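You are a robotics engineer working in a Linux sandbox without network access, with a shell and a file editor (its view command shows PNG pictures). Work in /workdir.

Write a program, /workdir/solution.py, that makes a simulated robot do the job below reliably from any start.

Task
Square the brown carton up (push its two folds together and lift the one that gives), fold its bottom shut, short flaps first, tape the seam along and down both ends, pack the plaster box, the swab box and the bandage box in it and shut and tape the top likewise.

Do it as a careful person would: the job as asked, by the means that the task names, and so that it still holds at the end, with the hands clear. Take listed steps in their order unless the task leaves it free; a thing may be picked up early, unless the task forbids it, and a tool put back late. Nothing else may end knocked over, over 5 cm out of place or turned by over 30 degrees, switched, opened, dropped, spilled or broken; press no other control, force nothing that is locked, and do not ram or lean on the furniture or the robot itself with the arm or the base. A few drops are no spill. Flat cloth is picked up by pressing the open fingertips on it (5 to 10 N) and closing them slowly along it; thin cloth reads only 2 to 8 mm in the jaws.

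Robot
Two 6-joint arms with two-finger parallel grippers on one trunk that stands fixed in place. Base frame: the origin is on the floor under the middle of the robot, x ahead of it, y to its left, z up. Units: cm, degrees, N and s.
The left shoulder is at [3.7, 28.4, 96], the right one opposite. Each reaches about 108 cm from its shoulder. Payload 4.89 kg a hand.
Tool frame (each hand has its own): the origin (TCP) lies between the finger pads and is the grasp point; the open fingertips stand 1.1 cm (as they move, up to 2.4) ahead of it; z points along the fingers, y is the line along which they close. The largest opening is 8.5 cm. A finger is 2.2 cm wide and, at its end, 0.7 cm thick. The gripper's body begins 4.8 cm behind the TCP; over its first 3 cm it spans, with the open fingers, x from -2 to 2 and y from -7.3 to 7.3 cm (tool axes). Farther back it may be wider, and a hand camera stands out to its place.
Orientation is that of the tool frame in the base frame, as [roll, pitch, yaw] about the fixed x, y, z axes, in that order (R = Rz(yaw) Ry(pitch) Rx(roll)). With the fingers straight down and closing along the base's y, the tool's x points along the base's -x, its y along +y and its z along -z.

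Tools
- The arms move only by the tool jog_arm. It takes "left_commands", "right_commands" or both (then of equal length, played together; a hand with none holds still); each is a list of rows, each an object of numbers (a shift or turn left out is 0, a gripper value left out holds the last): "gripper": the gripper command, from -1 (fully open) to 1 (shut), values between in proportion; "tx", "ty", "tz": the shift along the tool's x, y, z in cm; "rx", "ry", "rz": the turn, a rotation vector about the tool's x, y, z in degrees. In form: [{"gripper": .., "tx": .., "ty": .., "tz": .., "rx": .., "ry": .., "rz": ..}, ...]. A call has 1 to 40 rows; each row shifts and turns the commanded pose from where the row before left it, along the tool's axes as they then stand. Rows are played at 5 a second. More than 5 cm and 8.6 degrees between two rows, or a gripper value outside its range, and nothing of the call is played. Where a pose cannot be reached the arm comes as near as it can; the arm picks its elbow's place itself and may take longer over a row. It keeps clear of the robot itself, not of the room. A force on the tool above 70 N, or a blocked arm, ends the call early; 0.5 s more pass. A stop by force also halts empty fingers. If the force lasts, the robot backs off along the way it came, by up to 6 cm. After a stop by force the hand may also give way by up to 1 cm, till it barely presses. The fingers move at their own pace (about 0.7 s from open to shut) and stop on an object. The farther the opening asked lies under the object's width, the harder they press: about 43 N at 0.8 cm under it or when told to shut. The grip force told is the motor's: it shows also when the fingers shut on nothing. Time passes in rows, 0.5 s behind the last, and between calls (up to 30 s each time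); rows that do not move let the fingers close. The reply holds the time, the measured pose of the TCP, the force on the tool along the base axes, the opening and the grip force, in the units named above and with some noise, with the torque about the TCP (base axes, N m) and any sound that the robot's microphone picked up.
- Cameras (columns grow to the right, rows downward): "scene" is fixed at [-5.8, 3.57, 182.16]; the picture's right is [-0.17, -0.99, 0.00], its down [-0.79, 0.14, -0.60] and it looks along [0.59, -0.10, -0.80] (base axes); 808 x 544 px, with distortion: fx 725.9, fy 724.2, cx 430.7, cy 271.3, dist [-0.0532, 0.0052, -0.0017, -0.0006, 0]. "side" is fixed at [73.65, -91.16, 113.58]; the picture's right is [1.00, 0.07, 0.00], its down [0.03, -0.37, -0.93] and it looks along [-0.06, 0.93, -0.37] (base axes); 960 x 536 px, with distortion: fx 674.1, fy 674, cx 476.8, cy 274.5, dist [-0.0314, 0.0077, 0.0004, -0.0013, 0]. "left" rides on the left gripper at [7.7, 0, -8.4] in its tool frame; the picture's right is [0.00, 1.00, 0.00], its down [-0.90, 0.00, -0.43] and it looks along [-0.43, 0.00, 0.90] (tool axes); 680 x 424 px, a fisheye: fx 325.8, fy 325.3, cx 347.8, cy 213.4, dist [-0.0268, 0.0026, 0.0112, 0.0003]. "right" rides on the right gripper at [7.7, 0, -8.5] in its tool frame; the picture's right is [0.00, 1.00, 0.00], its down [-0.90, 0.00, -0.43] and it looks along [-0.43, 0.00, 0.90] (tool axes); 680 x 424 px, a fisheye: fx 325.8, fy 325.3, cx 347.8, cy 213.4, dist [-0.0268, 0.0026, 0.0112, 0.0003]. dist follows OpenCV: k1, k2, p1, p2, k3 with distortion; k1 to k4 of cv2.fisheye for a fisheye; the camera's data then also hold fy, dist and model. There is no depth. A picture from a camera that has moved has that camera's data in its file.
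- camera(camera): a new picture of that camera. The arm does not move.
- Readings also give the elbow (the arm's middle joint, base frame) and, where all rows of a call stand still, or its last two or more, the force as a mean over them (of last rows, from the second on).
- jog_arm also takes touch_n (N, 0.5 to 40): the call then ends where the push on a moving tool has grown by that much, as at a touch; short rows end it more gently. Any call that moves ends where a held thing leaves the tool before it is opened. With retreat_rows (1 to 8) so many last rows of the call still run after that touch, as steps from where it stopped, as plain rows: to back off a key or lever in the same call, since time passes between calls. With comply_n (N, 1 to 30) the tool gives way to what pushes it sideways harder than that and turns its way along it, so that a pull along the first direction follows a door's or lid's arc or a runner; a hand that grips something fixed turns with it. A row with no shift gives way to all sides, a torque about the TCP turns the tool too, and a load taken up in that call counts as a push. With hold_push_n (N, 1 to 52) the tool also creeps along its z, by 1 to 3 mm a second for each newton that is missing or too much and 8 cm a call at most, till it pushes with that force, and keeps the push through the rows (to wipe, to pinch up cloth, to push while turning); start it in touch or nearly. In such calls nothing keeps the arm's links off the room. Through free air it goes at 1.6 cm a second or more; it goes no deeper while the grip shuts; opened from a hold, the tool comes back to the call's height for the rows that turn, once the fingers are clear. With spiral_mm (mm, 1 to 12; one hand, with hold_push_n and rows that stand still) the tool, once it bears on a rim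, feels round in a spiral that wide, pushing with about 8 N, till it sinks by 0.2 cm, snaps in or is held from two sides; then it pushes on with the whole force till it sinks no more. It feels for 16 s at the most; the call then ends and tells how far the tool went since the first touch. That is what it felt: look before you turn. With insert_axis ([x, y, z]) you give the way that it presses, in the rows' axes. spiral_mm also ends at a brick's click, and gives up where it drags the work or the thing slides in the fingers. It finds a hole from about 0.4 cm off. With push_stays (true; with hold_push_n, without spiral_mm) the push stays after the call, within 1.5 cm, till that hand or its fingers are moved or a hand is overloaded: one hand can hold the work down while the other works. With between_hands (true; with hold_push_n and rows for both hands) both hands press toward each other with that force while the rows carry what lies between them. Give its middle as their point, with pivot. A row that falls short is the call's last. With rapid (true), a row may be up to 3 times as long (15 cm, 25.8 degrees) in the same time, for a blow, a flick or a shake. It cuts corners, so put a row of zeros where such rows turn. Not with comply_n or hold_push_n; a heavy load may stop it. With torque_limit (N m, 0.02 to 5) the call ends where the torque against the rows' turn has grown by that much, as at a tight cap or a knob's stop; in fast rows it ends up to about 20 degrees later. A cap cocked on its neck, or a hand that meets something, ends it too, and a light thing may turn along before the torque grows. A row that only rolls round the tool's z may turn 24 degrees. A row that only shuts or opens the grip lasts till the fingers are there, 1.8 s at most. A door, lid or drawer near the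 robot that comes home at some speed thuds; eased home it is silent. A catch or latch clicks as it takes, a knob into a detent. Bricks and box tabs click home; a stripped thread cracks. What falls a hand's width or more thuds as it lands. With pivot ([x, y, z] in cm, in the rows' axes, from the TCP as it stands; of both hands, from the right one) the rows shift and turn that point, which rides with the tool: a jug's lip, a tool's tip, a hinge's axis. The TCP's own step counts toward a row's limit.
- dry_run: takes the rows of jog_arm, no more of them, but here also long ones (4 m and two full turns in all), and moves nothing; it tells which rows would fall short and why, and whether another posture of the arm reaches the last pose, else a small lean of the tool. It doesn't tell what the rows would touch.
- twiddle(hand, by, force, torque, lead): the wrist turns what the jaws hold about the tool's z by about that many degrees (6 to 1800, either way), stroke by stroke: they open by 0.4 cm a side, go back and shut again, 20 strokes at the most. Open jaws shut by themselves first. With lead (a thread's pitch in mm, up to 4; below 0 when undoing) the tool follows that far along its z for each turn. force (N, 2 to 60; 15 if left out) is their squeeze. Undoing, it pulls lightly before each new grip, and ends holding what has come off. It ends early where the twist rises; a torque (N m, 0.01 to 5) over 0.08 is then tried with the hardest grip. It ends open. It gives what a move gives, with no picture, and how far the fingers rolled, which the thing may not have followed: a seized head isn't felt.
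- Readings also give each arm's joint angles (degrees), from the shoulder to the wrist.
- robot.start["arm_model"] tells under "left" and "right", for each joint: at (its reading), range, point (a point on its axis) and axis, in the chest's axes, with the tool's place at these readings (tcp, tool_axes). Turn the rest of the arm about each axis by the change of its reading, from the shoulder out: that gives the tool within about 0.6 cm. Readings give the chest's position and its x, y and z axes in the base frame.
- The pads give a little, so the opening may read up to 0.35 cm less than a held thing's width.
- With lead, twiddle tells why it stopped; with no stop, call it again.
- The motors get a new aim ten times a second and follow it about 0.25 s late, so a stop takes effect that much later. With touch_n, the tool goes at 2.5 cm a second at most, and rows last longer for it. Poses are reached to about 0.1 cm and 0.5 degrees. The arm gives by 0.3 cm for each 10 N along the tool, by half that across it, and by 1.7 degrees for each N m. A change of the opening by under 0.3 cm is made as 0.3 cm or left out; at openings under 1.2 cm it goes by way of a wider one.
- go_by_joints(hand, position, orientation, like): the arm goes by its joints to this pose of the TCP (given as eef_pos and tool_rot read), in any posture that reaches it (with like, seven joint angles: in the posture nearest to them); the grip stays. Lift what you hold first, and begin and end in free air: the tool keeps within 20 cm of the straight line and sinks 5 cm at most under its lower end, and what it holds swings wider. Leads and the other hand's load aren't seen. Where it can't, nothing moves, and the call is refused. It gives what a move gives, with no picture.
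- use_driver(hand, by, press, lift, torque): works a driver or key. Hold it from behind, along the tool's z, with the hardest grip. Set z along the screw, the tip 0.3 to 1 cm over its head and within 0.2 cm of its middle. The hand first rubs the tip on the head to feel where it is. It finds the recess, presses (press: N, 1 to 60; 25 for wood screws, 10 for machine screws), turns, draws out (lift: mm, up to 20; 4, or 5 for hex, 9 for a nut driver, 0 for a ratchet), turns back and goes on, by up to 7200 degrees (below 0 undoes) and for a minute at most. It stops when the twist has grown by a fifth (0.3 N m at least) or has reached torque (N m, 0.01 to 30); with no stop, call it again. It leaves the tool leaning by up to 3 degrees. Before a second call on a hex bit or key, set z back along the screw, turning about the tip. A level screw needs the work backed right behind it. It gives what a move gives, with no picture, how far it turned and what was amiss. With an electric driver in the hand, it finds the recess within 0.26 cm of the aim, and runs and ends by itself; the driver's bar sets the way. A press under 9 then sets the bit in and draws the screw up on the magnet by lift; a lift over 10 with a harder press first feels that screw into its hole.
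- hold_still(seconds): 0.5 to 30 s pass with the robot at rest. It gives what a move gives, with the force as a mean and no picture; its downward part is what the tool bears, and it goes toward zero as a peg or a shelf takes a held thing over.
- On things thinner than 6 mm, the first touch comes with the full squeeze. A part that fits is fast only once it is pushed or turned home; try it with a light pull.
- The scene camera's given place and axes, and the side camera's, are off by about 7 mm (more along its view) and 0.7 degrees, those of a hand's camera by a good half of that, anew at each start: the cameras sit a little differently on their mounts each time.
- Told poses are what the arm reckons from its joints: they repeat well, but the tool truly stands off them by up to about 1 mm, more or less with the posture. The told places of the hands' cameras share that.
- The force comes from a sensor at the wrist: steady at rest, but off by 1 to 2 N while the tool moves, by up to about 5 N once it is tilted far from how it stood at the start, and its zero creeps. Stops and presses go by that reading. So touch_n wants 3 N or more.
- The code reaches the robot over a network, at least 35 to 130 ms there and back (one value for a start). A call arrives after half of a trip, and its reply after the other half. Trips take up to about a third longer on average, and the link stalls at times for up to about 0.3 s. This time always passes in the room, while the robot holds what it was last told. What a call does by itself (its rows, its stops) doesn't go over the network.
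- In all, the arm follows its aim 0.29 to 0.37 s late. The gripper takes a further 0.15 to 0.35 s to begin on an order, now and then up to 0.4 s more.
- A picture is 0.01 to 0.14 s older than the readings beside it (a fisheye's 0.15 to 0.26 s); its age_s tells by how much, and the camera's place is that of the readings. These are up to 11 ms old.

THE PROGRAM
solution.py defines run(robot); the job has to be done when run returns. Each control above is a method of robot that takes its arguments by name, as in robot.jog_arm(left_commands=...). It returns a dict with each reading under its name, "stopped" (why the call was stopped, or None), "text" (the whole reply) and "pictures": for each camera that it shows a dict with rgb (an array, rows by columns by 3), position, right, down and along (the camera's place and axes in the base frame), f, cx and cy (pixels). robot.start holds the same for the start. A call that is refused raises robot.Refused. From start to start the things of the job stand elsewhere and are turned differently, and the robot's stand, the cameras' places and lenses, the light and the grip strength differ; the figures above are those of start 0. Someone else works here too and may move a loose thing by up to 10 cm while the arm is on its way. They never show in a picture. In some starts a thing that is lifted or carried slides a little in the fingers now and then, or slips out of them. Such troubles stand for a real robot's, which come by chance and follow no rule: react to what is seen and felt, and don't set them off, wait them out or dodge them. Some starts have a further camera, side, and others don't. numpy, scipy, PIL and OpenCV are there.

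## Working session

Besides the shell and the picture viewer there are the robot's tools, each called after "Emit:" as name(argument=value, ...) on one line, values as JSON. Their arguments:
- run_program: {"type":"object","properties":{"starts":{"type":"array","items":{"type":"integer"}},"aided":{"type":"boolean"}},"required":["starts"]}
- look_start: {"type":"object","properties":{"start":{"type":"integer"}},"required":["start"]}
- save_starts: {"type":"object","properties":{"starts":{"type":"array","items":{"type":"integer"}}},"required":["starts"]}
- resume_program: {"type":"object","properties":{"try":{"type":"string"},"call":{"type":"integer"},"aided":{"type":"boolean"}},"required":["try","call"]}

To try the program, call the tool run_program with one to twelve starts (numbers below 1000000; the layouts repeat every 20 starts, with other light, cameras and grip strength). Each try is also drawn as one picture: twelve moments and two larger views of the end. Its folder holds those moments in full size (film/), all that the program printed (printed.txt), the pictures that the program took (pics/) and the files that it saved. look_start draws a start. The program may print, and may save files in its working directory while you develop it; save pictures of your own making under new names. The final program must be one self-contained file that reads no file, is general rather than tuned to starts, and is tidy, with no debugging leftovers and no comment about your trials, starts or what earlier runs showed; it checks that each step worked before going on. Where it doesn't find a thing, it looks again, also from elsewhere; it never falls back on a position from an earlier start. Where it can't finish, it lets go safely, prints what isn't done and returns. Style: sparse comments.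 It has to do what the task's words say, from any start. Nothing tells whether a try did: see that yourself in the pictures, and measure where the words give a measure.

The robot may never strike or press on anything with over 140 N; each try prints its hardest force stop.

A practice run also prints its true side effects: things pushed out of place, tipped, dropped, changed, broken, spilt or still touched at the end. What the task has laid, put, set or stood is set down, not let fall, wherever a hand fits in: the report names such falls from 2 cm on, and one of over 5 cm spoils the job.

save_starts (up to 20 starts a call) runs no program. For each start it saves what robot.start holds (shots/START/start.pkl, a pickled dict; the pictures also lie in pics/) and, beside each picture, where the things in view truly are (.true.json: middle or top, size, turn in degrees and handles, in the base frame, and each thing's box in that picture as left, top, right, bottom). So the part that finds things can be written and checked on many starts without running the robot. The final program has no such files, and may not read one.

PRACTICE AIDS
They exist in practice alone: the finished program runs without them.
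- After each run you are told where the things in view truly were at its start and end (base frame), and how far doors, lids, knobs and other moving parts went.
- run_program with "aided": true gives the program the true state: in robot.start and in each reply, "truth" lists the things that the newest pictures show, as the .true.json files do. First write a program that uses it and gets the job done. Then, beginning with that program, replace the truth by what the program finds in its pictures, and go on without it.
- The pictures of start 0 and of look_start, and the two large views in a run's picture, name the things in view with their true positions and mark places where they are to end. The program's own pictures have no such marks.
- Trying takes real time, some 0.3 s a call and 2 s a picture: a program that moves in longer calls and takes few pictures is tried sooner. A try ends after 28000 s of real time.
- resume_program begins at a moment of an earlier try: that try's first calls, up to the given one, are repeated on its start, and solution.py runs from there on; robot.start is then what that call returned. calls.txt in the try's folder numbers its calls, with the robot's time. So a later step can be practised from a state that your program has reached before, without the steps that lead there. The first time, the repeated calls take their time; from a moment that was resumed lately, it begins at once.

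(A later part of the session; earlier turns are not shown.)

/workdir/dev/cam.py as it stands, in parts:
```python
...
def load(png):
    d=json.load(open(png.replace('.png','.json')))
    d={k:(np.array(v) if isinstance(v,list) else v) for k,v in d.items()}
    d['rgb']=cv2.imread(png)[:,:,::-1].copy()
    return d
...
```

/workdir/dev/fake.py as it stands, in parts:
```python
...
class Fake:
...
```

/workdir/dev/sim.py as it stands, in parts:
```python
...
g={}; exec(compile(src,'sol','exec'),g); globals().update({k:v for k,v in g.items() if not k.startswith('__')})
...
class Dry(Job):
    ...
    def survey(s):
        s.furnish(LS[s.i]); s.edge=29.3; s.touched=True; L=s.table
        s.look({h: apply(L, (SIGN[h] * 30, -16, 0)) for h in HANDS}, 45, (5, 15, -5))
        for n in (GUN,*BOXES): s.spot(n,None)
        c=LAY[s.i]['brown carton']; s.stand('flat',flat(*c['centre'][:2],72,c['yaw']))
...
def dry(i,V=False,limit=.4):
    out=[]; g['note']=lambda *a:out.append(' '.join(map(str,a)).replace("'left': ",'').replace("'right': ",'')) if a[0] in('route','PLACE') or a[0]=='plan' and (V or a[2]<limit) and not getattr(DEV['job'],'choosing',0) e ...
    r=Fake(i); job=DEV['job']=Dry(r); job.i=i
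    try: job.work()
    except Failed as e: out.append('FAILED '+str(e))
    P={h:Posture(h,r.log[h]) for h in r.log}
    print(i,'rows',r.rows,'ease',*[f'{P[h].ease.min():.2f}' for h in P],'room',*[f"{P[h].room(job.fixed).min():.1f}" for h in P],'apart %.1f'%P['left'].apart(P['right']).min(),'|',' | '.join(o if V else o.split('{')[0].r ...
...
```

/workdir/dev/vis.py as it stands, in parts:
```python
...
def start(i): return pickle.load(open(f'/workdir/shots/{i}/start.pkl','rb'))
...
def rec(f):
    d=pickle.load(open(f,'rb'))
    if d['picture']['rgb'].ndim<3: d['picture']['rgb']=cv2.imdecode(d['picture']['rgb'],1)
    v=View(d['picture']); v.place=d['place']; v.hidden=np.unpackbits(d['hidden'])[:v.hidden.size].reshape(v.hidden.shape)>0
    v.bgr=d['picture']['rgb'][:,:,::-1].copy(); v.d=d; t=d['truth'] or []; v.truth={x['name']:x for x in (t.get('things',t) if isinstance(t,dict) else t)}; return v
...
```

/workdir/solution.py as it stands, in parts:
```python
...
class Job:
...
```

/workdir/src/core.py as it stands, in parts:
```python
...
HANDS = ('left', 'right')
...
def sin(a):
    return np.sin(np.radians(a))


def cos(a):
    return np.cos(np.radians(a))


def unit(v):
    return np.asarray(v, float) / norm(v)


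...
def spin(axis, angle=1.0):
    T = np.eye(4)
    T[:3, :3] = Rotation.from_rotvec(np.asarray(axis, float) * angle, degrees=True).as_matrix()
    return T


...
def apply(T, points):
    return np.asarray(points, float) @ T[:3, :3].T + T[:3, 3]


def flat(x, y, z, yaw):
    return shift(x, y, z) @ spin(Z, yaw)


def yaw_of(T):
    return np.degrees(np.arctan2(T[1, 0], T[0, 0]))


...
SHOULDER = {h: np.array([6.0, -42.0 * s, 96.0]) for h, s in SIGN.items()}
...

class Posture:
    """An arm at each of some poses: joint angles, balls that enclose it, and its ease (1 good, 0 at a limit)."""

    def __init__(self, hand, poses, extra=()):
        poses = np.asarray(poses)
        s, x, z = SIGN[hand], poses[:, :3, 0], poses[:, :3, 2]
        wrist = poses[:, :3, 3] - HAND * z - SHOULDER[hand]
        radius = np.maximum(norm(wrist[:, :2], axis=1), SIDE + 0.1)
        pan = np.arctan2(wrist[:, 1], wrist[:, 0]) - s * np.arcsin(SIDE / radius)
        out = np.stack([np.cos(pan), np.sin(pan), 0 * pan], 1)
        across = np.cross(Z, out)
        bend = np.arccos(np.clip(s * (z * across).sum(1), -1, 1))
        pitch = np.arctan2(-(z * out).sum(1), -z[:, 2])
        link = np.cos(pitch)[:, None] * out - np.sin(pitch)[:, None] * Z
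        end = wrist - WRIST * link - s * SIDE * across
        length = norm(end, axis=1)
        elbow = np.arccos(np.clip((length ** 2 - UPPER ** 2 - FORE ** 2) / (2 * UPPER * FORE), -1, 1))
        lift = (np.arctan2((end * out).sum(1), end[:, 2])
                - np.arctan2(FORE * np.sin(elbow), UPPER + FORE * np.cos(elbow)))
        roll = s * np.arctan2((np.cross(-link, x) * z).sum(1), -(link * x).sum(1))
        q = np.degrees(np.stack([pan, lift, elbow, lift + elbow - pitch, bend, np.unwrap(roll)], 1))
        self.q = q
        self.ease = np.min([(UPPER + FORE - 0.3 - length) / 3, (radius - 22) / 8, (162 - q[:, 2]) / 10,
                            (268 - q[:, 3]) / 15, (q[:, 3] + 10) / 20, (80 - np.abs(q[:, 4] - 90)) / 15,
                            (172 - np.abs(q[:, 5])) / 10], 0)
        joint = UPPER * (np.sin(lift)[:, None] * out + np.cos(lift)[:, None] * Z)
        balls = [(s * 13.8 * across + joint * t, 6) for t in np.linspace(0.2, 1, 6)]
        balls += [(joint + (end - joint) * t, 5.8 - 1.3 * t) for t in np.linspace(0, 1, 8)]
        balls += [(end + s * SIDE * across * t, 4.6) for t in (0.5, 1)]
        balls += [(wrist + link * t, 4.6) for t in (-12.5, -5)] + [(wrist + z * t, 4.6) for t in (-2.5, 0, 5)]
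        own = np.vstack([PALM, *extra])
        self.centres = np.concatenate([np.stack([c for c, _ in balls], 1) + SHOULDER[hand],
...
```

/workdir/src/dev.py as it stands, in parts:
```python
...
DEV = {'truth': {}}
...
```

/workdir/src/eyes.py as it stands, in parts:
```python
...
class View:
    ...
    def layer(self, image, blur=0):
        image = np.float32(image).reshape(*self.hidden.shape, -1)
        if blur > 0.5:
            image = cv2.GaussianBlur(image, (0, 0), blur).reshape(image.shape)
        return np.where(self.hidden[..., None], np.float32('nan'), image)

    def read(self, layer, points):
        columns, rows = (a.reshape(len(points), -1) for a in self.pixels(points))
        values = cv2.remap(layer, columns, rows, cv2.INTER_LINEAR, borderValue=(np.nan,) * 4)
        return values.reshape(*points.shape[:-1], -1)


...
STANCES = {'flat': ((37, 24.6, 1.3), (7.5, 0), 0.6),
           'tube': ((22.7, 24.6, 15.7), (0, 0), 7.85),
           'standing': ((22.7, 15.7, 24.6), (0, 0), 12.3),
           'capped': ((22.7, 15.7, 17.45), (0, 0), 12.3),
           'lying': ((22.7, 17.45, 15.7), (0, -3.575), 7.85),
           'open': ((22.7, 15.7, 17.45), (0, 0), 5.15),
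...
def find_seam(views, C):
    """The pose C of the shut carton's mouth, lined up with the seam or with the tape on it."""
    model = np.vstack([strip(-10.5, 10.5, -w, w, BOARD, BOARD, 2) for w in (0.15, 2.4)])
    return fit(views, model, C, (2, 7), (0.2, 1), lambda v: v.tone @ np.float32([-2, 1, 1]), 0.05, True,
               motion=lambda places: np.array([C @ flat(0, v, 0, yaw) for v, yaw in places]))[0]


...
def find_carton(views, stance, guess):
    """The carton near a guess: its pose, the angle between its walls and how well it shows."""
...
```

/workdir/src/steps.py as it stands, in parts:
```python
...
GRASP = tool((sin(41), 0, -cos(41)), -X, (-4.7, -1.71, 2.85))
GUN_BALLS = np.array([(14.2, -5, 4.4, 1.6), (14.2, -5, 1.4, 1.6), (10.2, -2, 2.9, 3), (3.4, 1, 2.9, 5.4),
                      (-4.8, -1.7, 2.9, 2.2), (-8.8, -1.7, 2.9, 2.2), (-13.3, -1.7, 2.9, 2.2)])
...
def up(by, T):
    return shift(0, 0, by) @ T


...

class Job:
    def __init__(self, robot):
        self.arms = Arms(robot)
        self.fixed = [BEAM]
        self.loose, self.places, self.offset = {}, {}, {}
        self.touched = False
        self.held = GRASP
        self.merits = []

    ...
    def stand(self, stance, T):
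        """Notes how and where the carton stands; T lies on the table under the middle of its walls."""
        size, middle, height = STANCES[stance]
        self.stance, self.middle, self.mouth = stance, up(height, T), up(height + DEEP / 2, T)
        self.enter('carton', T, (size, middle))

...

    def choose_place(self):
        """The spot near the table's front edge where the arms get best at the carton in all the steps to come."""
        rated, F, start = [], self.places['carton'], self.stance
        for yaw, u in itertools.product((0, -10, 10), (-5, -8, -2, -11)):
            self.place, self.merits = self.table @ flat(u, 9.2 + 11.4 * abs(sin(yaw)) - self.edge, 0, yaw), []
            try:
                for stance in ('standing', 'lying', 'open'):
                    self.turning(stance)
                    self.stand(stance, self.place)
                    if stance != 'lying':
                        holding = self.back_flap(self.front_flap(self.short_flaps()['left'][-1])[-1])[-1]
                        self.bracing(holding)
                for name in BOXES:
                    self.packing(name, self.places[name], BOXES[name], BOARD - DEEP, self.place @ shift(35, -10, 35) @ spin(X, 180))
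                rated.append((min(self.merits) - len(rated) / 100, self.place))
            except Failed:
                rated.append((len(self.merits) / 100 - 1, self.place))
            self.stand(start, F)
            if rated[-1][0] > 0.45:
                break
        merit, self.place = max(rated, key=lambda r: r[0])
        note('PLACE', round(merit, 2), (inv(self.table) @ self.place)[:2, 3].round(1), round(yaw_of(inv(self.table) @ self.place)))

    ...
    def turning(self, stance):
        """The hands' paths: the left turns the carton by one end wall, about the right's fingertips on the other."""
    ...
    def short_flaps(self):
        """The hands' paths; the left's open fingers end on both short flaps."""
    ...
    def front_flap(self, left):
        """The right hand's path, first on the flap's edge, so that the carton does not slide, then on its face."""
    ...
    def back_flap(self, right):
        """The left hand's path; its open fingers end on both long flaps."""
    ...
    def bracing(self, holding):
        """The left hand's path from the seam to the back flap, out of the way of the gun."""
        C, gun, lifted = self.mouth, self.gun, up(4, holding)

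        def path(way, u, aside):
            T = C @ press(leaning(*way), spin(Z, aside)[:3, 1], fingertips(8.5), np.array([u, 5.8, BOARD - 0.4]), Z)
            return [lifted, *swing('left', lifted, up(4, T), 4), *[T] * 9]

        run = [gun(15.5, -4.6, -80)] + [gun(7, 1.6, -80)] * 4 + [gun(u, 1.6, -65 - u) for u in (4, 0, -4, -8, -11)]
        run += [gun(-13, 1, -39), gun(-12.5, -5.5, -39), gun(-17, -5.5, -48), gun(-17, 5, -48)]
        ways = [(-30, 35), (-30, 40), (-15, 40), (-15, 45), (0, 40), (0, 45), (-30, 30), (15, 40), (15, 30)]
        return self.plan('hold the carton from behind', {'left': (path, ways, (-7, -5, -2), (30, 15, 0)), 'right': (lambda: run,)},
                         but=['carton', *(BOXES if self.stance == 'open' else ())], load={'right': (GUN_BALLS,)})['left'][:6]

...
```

View /workdir/v/a.png

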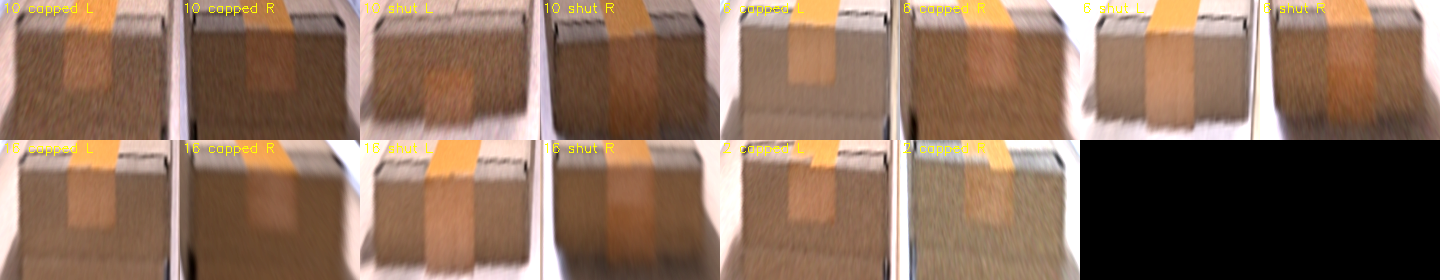

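```bash
cd /workdir && cat > /tmp/t.py <<'E'
exec(open('dev/vis.py').read())
exec(open('src/steps.py').read().split('class Job')[0])
import re
for run in ('041_start10','041_start6','041_start16','041_start2'):
    L=open(f'runs/{run}/log.txt').read().split('\n')
    for i,l in enumerate(L):
        m=re.match(r'SEE #(\d+) carton.*\[\(.(capped|shut).,[^)]*\)\] ',l)
        if m and L[i+1].startswith('TAPE'):
            k=int(m[1]); vs=[rec(f'runs/{run}/view_{j:03d}.pkl') for j in (k-1,k)]; job=vs[0].d['job']
            T,_,sc=find_carton(vs,m[2],up(job['table'][2,3]-job['middle'][2,3],job['middle']))
            C=find_seam(vs,up(STANCES[m[2]][2]+4.8,T))
            for s,v in zip((-1,1),vs):
                out=[]
                for z in (-1.5,-3.5,-7.5):
                    P=apply(C,[[(s*11.35,w,z+d) for w in side for d in (-.5,0,.5)] for side in ((-1.4,-.5,.5,1.4),(-4.4,-3.5,3.5,4.4))])
                    out.append(np.subtract(*v.read(v.layer(v.tone,1),P).mean(1)))
                print(run[9:],m[2],s,round(unit(v.place-P[0,0])@C[:3,0]*s,2),*out)
E
python3 /tmp/t.py
```

```text
10 capped -1 0.29 [0.12 0.11 0.14] [0.19 0.07 0.07] [0.   0.01 0.01]
10 capped 1 0.29 [0.08 0.1  0.09] [0.1  0.09 0.05] [-0.01  0.02  0.01]
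10 shut -1 0.3 [ 0.01 -0.01  0.01] [0.01 0.03 0.05] [0.19 0.07 0.04]
10 shut 1 0.28 [0.12 0.1  0.1 ] [0.14 0.08 0.03] [-0.01  0.12  0.14]
6 capped -1 0.31 [0.09 0.11 0.14] [0.12 0.1  0.12] [ 0.  0. -0.]
6 capped 1 0.24 [ 0.16  0.07 -0.01] [ 0.17  0.06 -0.03] [ 0.01 -0.   -0.  ]
6 shut -1 0.31 [0.04 0.13 0.16] [0.11 0.1  0.11] [0.2  0.07 0.05]
6 shut 1 0.27 [0.14 0.08 0.02] [0.07 0.11 0.08] [0.03 0.12 0.15]
16 capped -1 0.32 [0.14 0.1  0.1 ] [0.2  0.07 0.06] [-0.    0.01 -0.  ]
16 capped 1 0.23 [ 0.18  0.07 -0.01] [ 0.22  0.04 -0.05] [0.01 0.01 0.  ]
16 shut -1 0.31 [0.02 0.12 0.16] [0.15 0.08 0.05] [ 0.26  0.04 -0.01]
16 shut 1 0.27 [ 0.2   0.05 -0.03] [0.12 0.08 0.03] [0.05 0.1  0.11]
2 capped -1 0.3 [0.16 0.08 0.07] [0.18 0.06 0.06] [-0.01 -0.    0.  ]
2 capped 1 0.25 [0.07 0.11 0.1 ] [0.09 0.1  0.07] [-0.  0. -0.]
```

```bash
cd /workdir; cat > /tmp/scan.py <<'E'
import sys; sys.argv=sys.argv[:1]+sys.argv[1:]
exec(open('/workdir/dev/sim.py').read().split("def dry(")[0])
g['note']=lambda *a:None
i=int(sys.argv[1])
r=Fake(i); s=DEV['job']=Dry(r); s.i=i; s.survey(); L=s.table
print('L',L[:3,3],yaw_of(L),{n:((inv(L)@T)[:2,3].round(1),round(yaw_of(inv(L)@T))) for n,T in s.places.items()}, 'shoulders',[apply(inv(L),SHOULDER[h]).round(0) for h in HANDS])
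old=Job.plan
def plan(self,what,*a,**k):
    try: return old(self,what,*a,**k)
    finally: pass
src2=None
F=s.places['carton']
for yaw,u,dv in eval(sys.argv[2]):
    s.place=L@flat(u,9.2+11.4*abs(sin(yaw))-s.edge+dv,0,yaw); s.merits=[]; s.stand('flat',F)
    try:
        for stance in ('standing','lying','open'):
            s.turning(stance); s.stand(stance,s.place)
            if stance!='lying':
                s.bracing(s.back_flap(s.front_flap(s.short_flaps()['left'][-1])[-1])[-1])
    except Failed as e: pass
    print(yaw,u,dv,np.round(s.merits,1),flush=True)
E
python3 /tmp/scan.py 3 "itertools.product((0,15,30),(-10,-3,4),(0,5))"
```

```text
L [ 55.   -24.25  72.  ] -90.99999999999999 {'tape gun': (array([32.5, -4.1]), 82), 'plaster box': (array([-37.3, -24.2]), -12), 'swab box': (array([-31.4, -14. ]), 4), 'bandage box': (array([-36.5,  -3. ]), -105), 'carton': (array([ -9.9, -14.3]), -8)} shoulders [array([-65., -50.,  24.]), array([ 19., -49.,  24.])]
0 -10 0 [-0.7]
0 -10 5 [-0.7]
0 -3 0 [-0.7]
0 -3 5 [-0.7]
0 4 0 [-0.7]
0 4 5 [-0.7]
15 -10 0 [-0.7]
15 -10 5 [-0.7]
15 -3 0 [-0.7]
15 -3 5 [-0.7]
15 4 0 [-0.7]
15 4 5 [-0.7]
30 -10 0 [-0.7]
30 -10 5 [-0.7]
30 -3 0 [-0.7]
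30 -3 5 [-0.7]
30 4 0 [-0.7]
30 4 5 [-0.7]
```

```bash
cd /workdir && sed -i "s/s.stand('flat',F)/s.stand('tube',F)/" /tmp/scan.py && sed -i "s/^old=Job.plan/g['Failed']=Failed; exec(open('\/workdir\/src\/steps.py').read().replace('merit < -0.2','False').replace('class Job:','class Job2:'),g); Job.plan=g['Job2'].plan\nold=Job.plan/" /tmp/scan.py && python3 /tmp/scan.py 3 "itertools.product((0,15,30),(-10,-3,4,10),(0,5))"
```

```text
L [ 55.   -24.25  72.  ] -90.99999999999999 {'tape gun': (array([32.5, -4.1]), 82), 'plaster box': (array([-37.3, -24.2]), -12), 'swab box': (array([-31.4, -14. ]), 4), 'bandage box': (array([-36.5,  -3. ]), -105), 'carton': (array([ -9.9, -14.3]), -8)} shoulders [array([-65., -50.,  24.]), array([ 19., -49.,  24.])]
0 -10 0 [ 0.9  0.9  0.6  0.6 -0.8  1.  -0.   0.9  0.3  0.6 -0.8]
0 -10 5 [ 0.9  1.   0.8  0.6 -6.2  0.9  0.5  1.   0.7  0.6 -6.2]
0 -3 0 [ 0.9  0.9 -0.2  0.6 -6.5  1.   0.5  0.9 -0.8  0.6 -6.5]
0 -3 5 [ 0.9  1.   0.   0.6 -5.6  1.   0.5  1.  -0.3  0.6 -5.6]
0 4 0 [ 0.9  0.9 -1.   0.6 -5.9  1.   0.7  0.9 -1.2  1.  -5.9]
0 4 5 [ 0.9  1.  -0.8  0.6 -4.8  1.   0.7  1.  -1.2  1.  -4.8]
0 10 0 [ 0.9  0.9 -1.1  0.9 -5.2  1.   0.9  0.9 -1.1  0.9 -5.2]
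0 10 5 [ 0.9  0.9 -1.1  0.9 -4.   1.   1.   1.  -1.1  1.  -4. ]
15 -10 0 [ 0.9  1.   0.   0.6 -4.5  1.  -0.   1.   0.   0.6 -4.5]
15 -10 5 [ 0.9  1.   0.3  0.6 -3.6  0.9  0.4  1.   0.3  0.6 -3.6]
15 -3 0 [ 0.9  1.  -0.8  0.6 -4.   1.   0.1  1.  -1.   0.6 -4. ]
15 -3 5 [ 0.9  1.  -0.4  0.6 -3.   1.   0.5  1.  -0.4  0.6 -3. ]
15 4 0 [ 0.9  1.  -1.1  0.9 -3.5  1.   0.9  1.  -1.1  1.  -3.5]
15 4 5 [ 0.9  1.  -0.8  1.  -2.4  1.   0.7  1.  -0.8  1.  -2.4]
15 10 0 [ 0.9  1.  -1.1  0.9 -2.8  1.   0.9  1.  -1.1  0.9 -2.8]
15 10 5 [ 0.9  0.9 -0.6  1.  -1.7  1.   0.9  1.  -0.6  1.  -1.7]
30 -10 0 [ 0.9  1.  -0.3  1.  -2.   1.   0.3  1.  -0.3  1.  -2. ]
30 -10 5 [ 0.8  1.   0.3  1.  -1.2  1.   0.2  1.   0.3  1.  -1.2]
30 -3 0 [ 0.9  1.  -0.5  1.  -1.7  1.   0.5  1.  -0.5  1.  -1.7]
30 -3 5 [ 0.8  1.   0.1  1.  -0.7  1.   0.3  1.   0.1  1.  -0.7]
30 4 0 [ 0.9  1.  -0.4  1.  -1.2  1.   0.9  1.  -0.4  1.  -1.2]
30 4 5 [ 0.8  1.   0.2  1.  -0.2  1.   0.9  1.   0.2  1.  -0.2]
30 10 0 [ 0.9  1.  -0.   1.  -0.8  1.   0.9  1.  -0.   1.  -0.8]
30 10 5 [ 0.8  1.   0.5  1.  -0.2  1.   0.9  1.   0.5  1.  -0.2]
```

```bash
cd /workdir && cat >> /tmp/scan.py <<'E'
    if len(sys.argv)>3:
        gun=s.gun
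        run = [gun(15.5, -4.6, -80)] + [gun(7, 1.6, -80)] + [gun(u, 1.6, -65 - u) for u in (4, -4, -11)]
        run += [gun(-13, 1, -39), gun(-12.5, -5.5, -39), gun(-17, -5.5, -48), gun(-17, 5, -48)]
        P=Posture('right',run); print(np.c_[P.q,P.ease*10,[apply(inv(L),T[:3,3]-24.2*T[:3,2]) for T in run]].round().astype(int))
E
python3 /tmp/scan.py 3 "[(0,-3,5)]" 1; python3 /tmp/scan.py 10 "[(0,-5,0)]" 1;  python3 /tmp/scan.py 3 "itertools.product((0,-10,-20),(-13,-10,-7),(0,3,6))"
```

```text
L [ 55.   -24.25  72.  ] -90.99999999999999 {'tape gun': (array([32.5, -4.1]), 82), 'plaster box': (array([-37.3, -24.2]), -12), 'swab box': (array([-31.4, -14. ]), 4), 'bandage box': (array([-36.5,  -3. ]), -105), 'carton': (array([ -9.9, -14.3]), -8)} shoulders [array([-65., -50.,  24.]), array([ 19., -49.,  24.])]
0 -3 5 [ 0.9  1.   0.   0.6 -5.6  1.   0.5  1.  -0.3  0.6 -5.6]
[[-20 -34 167 182  82 160  -5  10 -33  40]
 [ 12 -28 153 173 106 181  -9   1 -33  46]
 [ 34 -12 144 171 129 191 -19  -8 -33  45]
 [ 49   3 130 155 142 206 -34 -21 -33  44]
 [ 57  14 115 137 148 217 -45 -32 -33  42]
 [ 62  27 101 113 155 228 -56 -41 -33  35]
 [ 62  32 104 122 155 227 -55 -40 -33  29]
 [ 62  31 103 128 151 226 -54 -41 -33  33]
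 [ 62  22  98 114 151 226 -54 -41 -33  43]]
L [80.68  5.38 72.  ] -43.749999999999986 {'tape gun': (array([ 33.5, -10.6]), 89), 'plaster box': (array([-31.7, -23. ]), 99), 'swab box': (array([-35.3, -11.5]), -42), 'bandage box': (array([-32.8,  -2.2]), -1), 'carton': (array([ -7.6, -14.7]), -1)} shoulders [array([-79., -25.,  24.]), array([-21., -86.,  24.])]
0 -5 0 [1.  1.  1.  0.9 0.7 1.  0.9 1.  1.  0.9 0.6]
[[  1  28 109 180  63 141  31   8 -38  40]
 [  8  18 112 176  68 147  25  -1 -38  46]
 [ 17  17 117 186  81 146  26 -10 -38  45]
 [ 32  18 119 192  97 149  23 -23 -38  44]
 [ 45  22 117 195 112 151  21 -34 -38  42]
 [ 56  33 113 204 129 143  27 -43 -38  35]
 [ 55  42 113 213 129 143  28 -42 -38  29]
 [ 56  36 114 204 124 152  20 -43 -38  33]
 [ 56  24 112 189 124 152  20 -43 -38  43]]
L [ 55.   -24.25  72.  ] -90.99999999999999 {'tape gun': (array([32.5, -4.1]), 82), 'plaster box': (array([-37.3, -24.2]), -12), 'swab box': (array([-31.4, -14. ]), 4), 'bandage box': (array([-36.5,  -3. ]), -105), 'carton': (array([ -9.9, -14.3]), -8)} shoulders [array([-65., -50.,  24.]), array([ 19., -49.,  24.])]
0 -13 0 [ 0.9  0.9  1.   0.6 -0.4  0.7 -0.   0.9  0.7  0.6 -0.1]
0 -13 3 [ 0.9  1.   1.   0.6 -0.6  0.7 -0.2  0.9  0.9  0.6 -0.2]
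0 -13 6 [ 0.9  1.   1.   0.6 -0.7  0.7 -0.2  1.   1.   0.6 -0.4]
0 -10 0 [ 0.9  0.9  0.6  0.6 -0.8  1.  -0.   0.9  0.3  0.6 -0.8]
0 -10 3 [ 0.9  1.   0.8  0.6 -6.5  0.9  0.5  0.9  0.5  0.6 -6.5]
0 -10 6 [ 0.9  1.   0.9  0.6 -6.   0.9  0.5  1.   0.7  0.6 -6. ]
0 -7 0 [ 0.9  0.9  0.3  0.6 -6.8  1.  -0.   0.9 -0.2  0.6 -6.8]
0 -7 3 [ 0.9  1.   0.4  0.6 -6.3  1.   0.5  0.9  0.1  0.6 -6.3]
0 -7 6 [ 0.9  1.   0.5  0.6 -5.8  1.   0.6  1.   0.4  0.6 -5.8]
-10 -13 0 [ 0.9  0.8  0.8  1.  -0.8  0.7 -0.2  0.7  0.8  1.  -0.4]
-10 -13 3 [ 0.9  0.9  1.   0.9 -1.2  0.9  0.2  0.9  1.   0.6 -0.7]
-10 -13 6 [ 0.9  0.9  1.   0.9 -1.4  1.   0.5  0.9  1.   0.9 -0.8]
-10 -10 0 [ 0.9  0.8  0.7  0.9 -1.1  1.   0.7  0.7  0.7  0.9 -0.3]
-10 -10 3 [ 0.9  0.9  1.   0.6 -1.3  1.   0.8  0.9  1.   0.6 -0.6]
-10 -10 6 [ 0.9  0.9  1.   0.9 -1.6  1.   0.7  0.9  1.   0.6 -0.7]
-10 -7 0 [ 0.9  0.9  0.7  0.6 -1.2  1.   0.7  0.8  0.4  0.6 -0.4]
-10 -7 3 [ 0.9  0.9  0.9  0.6 -1.4  1.   0.8  0.9  0.6  0.6 -0.5]
-10 -7 6 [ 0.8  1.   1.   0.6 -1.7  1.   0.7  0.9  0.9  0.6 -0.8]
-20 -13 0 [ 0.8  0.4  1.   0.9 -2.   0.7  0.5  0.4  1.   0.9 -2. ]
-20 -13 3 [ 0.8  0.7 -0.1  1.  -2.1  1.   0.6  0.7 -0.1  1.  -1.5]
-20 -13 6 [ 0.6  0.9  0.6  1.  -2.2  1.   0.2  0.9  0.6  1.  -1.6]
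-20 -10 0 [ 0.8  0.4  1.   0.9 -2.1  0.7  0.5  0.4  1.   0.6 -1.6]
-20 -10 3 [ 0.6  0.7  0.6  1.  -2.2  0.9  0.2  0.6  0.6  1.  -1.2]
-20 -10 6 [ 0.4  0.9  0.6  1.  -2.2  0.8  0.2  0.9  0.6  1.  -1.5]
-20 -7 0 [ 0.6  0.4  1.   0.6 -2.1  0.8  0.3  0.4  1.   0.6 -1.3]
-20 -7 3 [ 0.4  0.7  0.6  1.  -2.   0.5  0.1  0.7  0.6  1.  -1.6]
-20 -7 6 [ 0.4  0.9  0.5  1.  -2.   0.3 -0.4  0.9  0.5  1.  -1.6]
```

```bash
cd /workdir && sed -i "s/9.2+11.4\*abs(sin(yaw))-s.edge+dv/1.35+7.85*cos(yaw)+11.35*abs(sin(yaw))-s.edge+dv/" /tmp/scan.py && python3 /tmp/scan.py 3 "itertools.product((35,45,55,65),(-8,-2,4,10),(0,))"; python3 /tmp/scan.py 3 "[(45,4,0),(55,4,0)]" 1
```

```text
L [ 55.   -24.25  72.  ] -90.99999999999999 {'tape gun': (array([32.5, -4.1]), 82), 'plaster box': (array([-37.3, -24.2]), -12), 'swab box': (array([-31.4, -14. ]), 4), 'bandage box': (array([-36.5,  -3. ]), -105), 'carton': (array([ -9.9, -14.3]), -8)} shoulders [array([-65., -50.,  24.]), array([ 19., -49.,  24.])]
35 -8 0 [ 0.9  1.  -0.3  1.  -1.5  1.   0.4  1.  -0.3  1.  -1.5]
35 -2 0 [ 0.9  1.  -0.3  1.  -1.2  1.   0.8  1.  -0.3  1.  -1.2]
35 4 0 [ 0.9  1.  -0.2  1.  -0.8  1.   0.9  1.  -0.2  1.  -0.8]
35 10 0 [ 0.9  1.   0.2  1.  -1.   1.   1.   1.   0.2  1.  -1. ]
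45 -8 0 [ 0.7  1.   0.3  1.  -0.2  1.   0.5  0.7  0.3  1.  -0.2]
45 -2 0 [ 0.7  1.   0.3  1.  -0.2  1.   0.7  0.7  0.3  1.  -0.2]
45 4 0 [ 0.7  1.   0.5  1.  -0.7  1.   0.4  0.7  0.5  1.  -0.7]
45 10 0 [ 0.7  1.   0.8  1.  -1.1  1.   0.5  0.7  0.8  1.  -1.1]
55 -8 0 [-0.3  0.6  0.8  1.   0.2  0.2 -0.3  0.6  0.8  1.   0.2]
55 -2 0 [-0.3  0.6  0.9  1.  -0.4  0.2 -0.3  0.6  0.9  1.  -0.4]
55 4 0 [-0.3  0.6  1.   1.  -1.   0.5  0.1  0.6  1.   1.  -1. ]
55 10 0 [-0.3  0.6  1.   1.  -1.1  0.8  0.3  0.6  1.   1.  -2.7]
65 -8 0 [-0.5  0.6  1.   1.  -0.2 -0.5 -1.   0.3  1.   1.  -0.2]
65 -2 0 [-0.5  0.6  1.   1.  -0.9 -0.5 -1.   0.3  1.   1.  -0.9]
65 4 0 [-0.5  0.6  1.   1.  -1.3 -0.5 -0.9  0.3  1.   1.  -3.8]
65 10 0 [-0.5  0.6  1.   0.9 -1.3  0.2 -0.4  0.3  1.   0.9 -6.7]
L [ 55.   -24.25  72.  ] -90.99999999999999 {'tape gun': (array([32.5, -4.1]), 82), 'plaster box': (array([-37.3, -24.2]), -12), 'swab box': (array([-31.4, -14. ]), 4), 'bandage box': (array([-36.5,  -3. ]), -105), 'carton': (array([ -9.9, -14.3]), -8)} shoulders [array([-65., -50.,  24.]), array([ 19., -49.,  24.])]
45 4 0 [ 0.7  1.   0.5  1.  -0.7  1.   0.4  0.7  0.5  1.  -0.7]
[[-40 -11 148 153  42  99  12  26 -18  40]
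 [-37 -36 149 132  43 103   3  20 -24  46]
 [-30 -51 158 142  49 110  -4  13 -31  45]
 [  5 -46 163 172  77 134  -6   4 -40  44]
 [ 49 -17 159 196 117 154   0  -3 -48  42]
 [ 72  10 153 209 144 160   9 -10 -54  35]
 [ 71  30 154 231 143 158   8 -10 -54  29]
 [ 72  18 154 215 138 168   4 -10 -54  33]
 [ 72 -10 149 183 138 168   4 -10 -54  43]]
55 4 0 [-0.3  0.6  1.   1.  -1.   0.5  0.1  0.6  1.   1.  -1. ]
[[-36  -6 142 146  41  90  17  26 -14  40]
 [-36 -30 144 125  41  91   7  21 -21  46]
 [-35 -50 154 126  41  91  -3  16 -29  45]
 [-32 -89 159 103  43  95 -10   9 -39  44]
 [ 31 -42 167 183  94 138  -7   2 -48  42]
 [ 71   9 163 226 135 148  -1  -3 -56  35]
 [ 69  39 163 258 133 147  -1  -3 -55  29]
 [ 70  20 164 236 129 157  -2  -3 -56  33]
 [ 70 -21 158 187 129 157   1  -3 -56  43]]
```

```bash
cd /workdir && python3 /tmp/scan.py 3 "[(0,-13,0),(-10,-9,0)]" 1; python3 - <<'E'
import pickle
s=pickle.load(open('/workdir/shots/3/start.pkl','rb'))
print([(j.get('name'),j['range']) for j in s['arm_model']['right']['joints']] if 'joints' in s['arm_model']['right'] else s['arm_model']['right'])
E
```

```text
L [ 55.   -24.25  72.  ] -90.99999999999999 {'tape gun': (array([32.5, -4.1]), 82), 'plaster box': (array([-37.3, -24.2]), -12), 'swab box': (array([-31.4, -14. ]), 4), 'bandage box': (array([-36.5,  -3. ]), -105), 'carton': (array([ -9.9, -14.3]), -8)} shoulders [array([-65., -50.,  24.]), array([ 19., -49.,  24.])]
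0 -13 0 [ 0.9  0.9  1.   0.6 -0.4  0.7 -0.   0.9  0.7  0.6 -0.1]
[[  22  -20  162  187  113 -172   -1    0  -38   40]
 [  41  -18  146  165  126 -155    9   -9  -38   46]
 [  53   -5  134  152  138 -146   20  -18  -38   45]
 [  62   10  117  133  145 -134   17  -31  -38   44]
 [  67   23   99  114  148 -125   15  -42  -38   42]
 [  70   37   80   88  152 -116   12  -51  -38   35]
 [  69   41   84   96  152 -117   12  -50  -38   29]
 [  69   39   85  105  149 -119   14  -51  -38   33]
 [  69   32   78   92  149 -119   14  -51  -38   43]]
-10 -9 0 [ 0.9  0.8  0.7  0.9 -1.1  1.   0.7  0.7  0.6  0.9 -0.3]
[[  20  -24  163  181  119 -165   -1    0  -38   40]
 [  38  -20  146  158  130 -148    9   -8  -37   46]
 [  48   -6  134  144  140 -138   20  -17  -35   45]
 [  56    9  115  125  145 -127   17  -30  -33   44]
 [  60   23   97  107  147 -119   15  -40  -31   42]
 [  62   37   78   82  150 -111   13  -50  -30   35]
 [  62   41   82   90  150 -111   13  -49  -30   29]
 [  62   39   83   99  148 -114   15  -49  -30   33]
 [  62   33   76   86  148 -114   15  -49  -30   43]]
{'at': [-3.98, 11.03, 0.0, 97.98, 108.98, 89.86, -3.97], 'range': [[-170.0, 170.0], [-95.0, 112.0], [0.0, 0.0], [2.0, 164.0], [-66.0, 273.0], [-170.0, 170.0], [-175.0, 175.0]], 'point': [[6.0, -42.0, 0.0], [6.96, -28.23, 0.0], [6.96, -28.23, 0.0], [14.16, -41.87, 41.71], [51.13, -44.44, 28.95], [52.01, -31.77, 28.95], [61.99, -32.44, 18.94]], 'axis': [[0.0, 0.0, 1.0], [0.0694, 0.9976, 0.0], [0.0, 0.0, 0.0], [0.0694, 0.9976, 0.0], [-0.0694, -0.9976, 0.0], [-0.9976, 0.0694, 0.0004], [-0.0002, 0.0024, -1.0]], 'slides': [False, False, False, False, False, False, False], 'tcp': [61.98, -32.4, 4.74], 'tool_axes': [[-1.0, 0.0001, 0.0002], [0.0001, 1.0, 0.0024], [-0.0002, 0.0024, -1.0]]}
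```

```bash
cd /workdir && WHY="hold the" python3 /tmp/scan.py 3 "[(0,-13,0),(0,-13,5),(-10,-12,3),(-10,-9,3),(-10,-9,7),(-5,-11,5)]" | cut -c1-200 | sed 's/hold the carton from behind//'
```

```text
L [ 55.   -24.25  72.  ] -90.99999999999999 {'tape gun': (array([32.5, -4.1]), 82), 'plaster box': (array([-37.3, -24.2]), -12), 'swab box': (array([-31.4, -14. ]), 4), 'bandage box': (array([-36.5,  
    left merit 1.00 ((-30, 35), -7, 30) ease 2.62@2/14 q=[-26  14 114 129  49 -96] room 7.7 rail@5
    right merit -0.06 () ease -0.06@0/14 q=[  22  -36  154  163  113 -172] room 6.5 swab box@12
    left merit 1.00 ((-30, 35), -7, 30) ease 2.62@2/14 q=[-26  22 118 140  49 -96] room 5.5 leaflet@5
    right merit -0.06 () ease -0.06@0/14 q=[  22  -20  162  187  113 -172] room 2.9 table@12
0 -13 0 [ 0.9  0.9  1.   0.6 -0.4  0.7 -0.   0.9  0.7  0.6 -0.1]
    left merit 1.00 ((-30, 35), -7, 30) ease 2.59@1/14 q=[-25  15 117 143  49 -78] room 3.6 rail@5
    right merit -0.37 () ease -0.37@0/14 q=[  16  -27  151  171  110 -176] room 6.2 swab box@12
    left merit 1.00 ((15, 30), -7, 30) ease 2.67@0/14 q=[-26  24 128 175  50 -57] room 6.5 rail@5
    right merit -0.37 () ease -0.37@0/14 q=[  16  -11  158  194  110 -176] room 2.9 table@12
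0 -13 5 [ 0.9  1.   1.   0.6 -0.7  0.7 -0.2  1.   1.   0.6 -0.4]
    left merit 1.00 ((-30, 35), -5, 15) ease 1.01@4/14 q=[ -29   35   73   82   55 -162] room 3.9 rail@5
    right merit 0.38 () ease 0.38@0/14 q=[  25  -28  150  162  122 -161] room 6.2 swab box@12
    left merit 1.00 ((15, 30), -7, 30) ease 2.45@0/14 q=[-25  24 123 161  47 -70] room 5.7 leaflet@5
    right merit 0.38 () ease 0.38@0/14 q=[  25  -13  157  184  122 -161] room 2.9 table@12
-10 -12 3 [ 0.9  0.9  1.   0.9 -1.2  0.9  0.3  0.9  1.   0.6 -0.7]
    left merit 1.00 ((-30, 35), -7, 15) ease 1.07@4/14 q=[ -30   36   71   82   55 -161] room 3.6 rail@5
    right merit 0.07 () ease 0.07@0/14 q=[  16  -33  152  163  117 -168] room 6.3 swab box@12
    left merit 1.00 ((15, 30), -7, 30) ease 2.50@0/14 q=[-28  27 120 163  48 -66] room 5.7 leaflet@5
    right merit 0.07 () ease 0.07@0/14 q=[  16  -17  160  187  117 -168] room 2.9 table@12
-10 -9 3 [ 0.9  0.9  1.   0.6 -1.3  1.   0.8  0.9  0.9  0.6 -0.6]
    left merit 1.00 ((15, 30), -7, 30) ease 2.47@0/14 q=[-26  21 112 148  47 -69] room 3.9 rail@4
    right merit 0.15 () ease 0.15@0/14 q=[  13  -25  150  169  114 -171] room 6.4 swab box@12
    left merit 0.99 ((15, 30), -2, 30) ease 2.47@0/14 q=[-26  29 115 159  47 -69] room 3.0 leaflet@5
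    right merit 0.15 () ease 0.15@0/14 q=[  13  -10  157  191  114 -171] room 2.9 table@12
-10 -9 7 [ 0.9  1.   1.   0.6 -1.7  1.   0.7  0.9  1.   0.6 -0.8]
    left merit 1.00 ((-30, 35), -7, 15) ease 1.32@4/14 q=[ -27   33   77   86   54 -159] room 3.5 rail@5
    right merit -0.07 () ease -0.07@0/14 q=[  15  -28  151  169  112 -173] room 6.2 swab box@12
    left merit 1.00 ((15, 30), -7, 30) ease 2.57@0/14 q=[-26  26 123 168  48 -62] room 5.3 rail@5
    right merit -0.07 () ease -0.07@0/14 q=[  15  -12  158  192  112 -173] room 2.9 table@12
-5 -11 5 [ 0.9  1.   1.   0.6 -1.1  0.9  0.3  0.9  1.   0.6 -0.3]
```

```bash
cd /workdir && cat > /tmp/scan2.py <<'E'
import sys
exec(open('/workdir/dev/sim.py').read().split("def dry(")[0])
g['note']=lambda *a:None
exec(open('/workdir/src/steps.py').read().replace('merit < -0.2','False').replace('class Job:','class Job2:'),g); Job.plan=g['Job2'].plan
core=open('/workdir/src/core.py').read(); P=core[core.index('class Posture'):core.index('def choose')]
P=P.replace("        link = np.cos","        if hand=='right' and FLIP[0]: pitch=(pitch+2*np.pi)%(2*np.pi)-np.pi; bend=-bend\n        link = np.cos").replace("np.abs(q[:, 4] - 90)","np.abs(np.abs(q[:, 4]) - 90)").replace("self.q = q","q[:,3]=(q[:,3]+70)%360-70; self.q = q").replace("(q[:, 3] + 10) / 20","(q[:, 3] + (60 if FLIP[0] and hand=='right' else 10)) / 20")
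g['FLIP']=FLIP=[0]; exec(P,g); Posture=g['Posture']
r=Fake(3); s=DEV['job']=Dry(r); s.i=3; s.survey(); L=s.table; F=s.places['carton']
for yaw,u,dv in eval(sys.argv[1]):
    s.place=L@flat(u,1.35+7.85*cos(yaw)+11.35*abs(sin(yaw))-s.edge+dv,0,yaw); out=[]
    for stance in ('standing','open'):
        s.stand(stance,s.place); FLIP[0]=0; s.merits=[]
        hold=s.back_flap(s.front_flap(s.short_flaps()['left'][-1])[-1])[-1]; out.append(min(s.merits))
        for f,held in ((0,GRASP@spin(Z,180)),(1,GRASP)):
            FLIP[0]=f; s.held=held; B=GUN_BALLS.copy()
            if not f: g['GUN_BALLS']=B*(-1,-1,1,1)
            s.bracing(hold); out.append(s.merits[-1]); g['GUN_BALLS']=B
    print(yaw,u,dv,np.round(out,1),flush=True)
    if len(sys.argv)>2:
        gun=s.gun; print(Posture('right',[gun(15.5,-4.6,-80),gun(7,1.6,-80),gun(-4,1.6,-61),gun(-12.5,-5.5,-39)]).q.round())
E
python3 /tmp/scan2.py "itertools.product((0,10,20),(-13,-9,-5),(0,5))"; python3 /tmp/scan2.py "[(0,-9,0)]" 1
```

```text
0 -13 0 [ 0.6 -0.1 -1.5  0.6 -0.1 -1.4]
0 -13 5 [ 0.6 -0.2 -1.1  0.6  0.1 -1. ]
0 -9 0 [ 0.5 -0.5 -1.2  0.1 -0.5 -1.2]
0 -9 5 [ 0.6 -0.1 -1.1  0.5 -0.1 -0.7]
0 -5 0 [ 0.1 -0.9 -1.  -0.5 -0.9 -0.9]
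0 -5 5 [ 0.2 -0.4 -1.6 -0.  -0.4 -1.2]
10 -13 0 [ 0.6 -0.  -1.2  0.5 -0.  -1. ]
10 -13 5 [ 0.6  0.4 -1.3  0.6 -0.1 -1.3]
10 -9 0 [ 0.1 -0.4 -1.  -0.1 -0.4 -1.3]
10 -9 5 [ 0.3  0.1 -1.4  0.3 -0.2 -1.3]
10 -5 0 [-0.4 -0.7 -1.3 -0.7 -0.7 -1.3]
10 -5 5 [-0.1 -0.1 -1.3 -0.1 -0.2 -0.5]
20 -13 0 [ 0.2  0.2 -1.2  0.2  0.2 -0.5]
20 -13 5 [ 0.4  0.7 -1.3  0.4  0.7 -0.2]
20 -9 0 [-0.3 -0.1 -1.3 -0.3 -0.1 -0.2]
20 -9 5 [ 0.   0.5 -0.3  0.   0.4  0.2]
20 -5 0 [-0.7 -0.3 -0.3 -0.7 -0.3 -0.3]
20 -5 5 [-0.3  0.4 -0.  -0.3  0.1  0.1]
0 -9 0 [ 0.5 -0.5 -1.2  0.1 -0.5 -1.2]
[[   6.  -24.  137.  -19. -102.   -3.]
 [  33.  -10.  120.  -30. -121.   18.]
 [  60.   27.   88.  -55. -144.   42.]
 [  68.   65.   52.  270. -152.   61.]]
```

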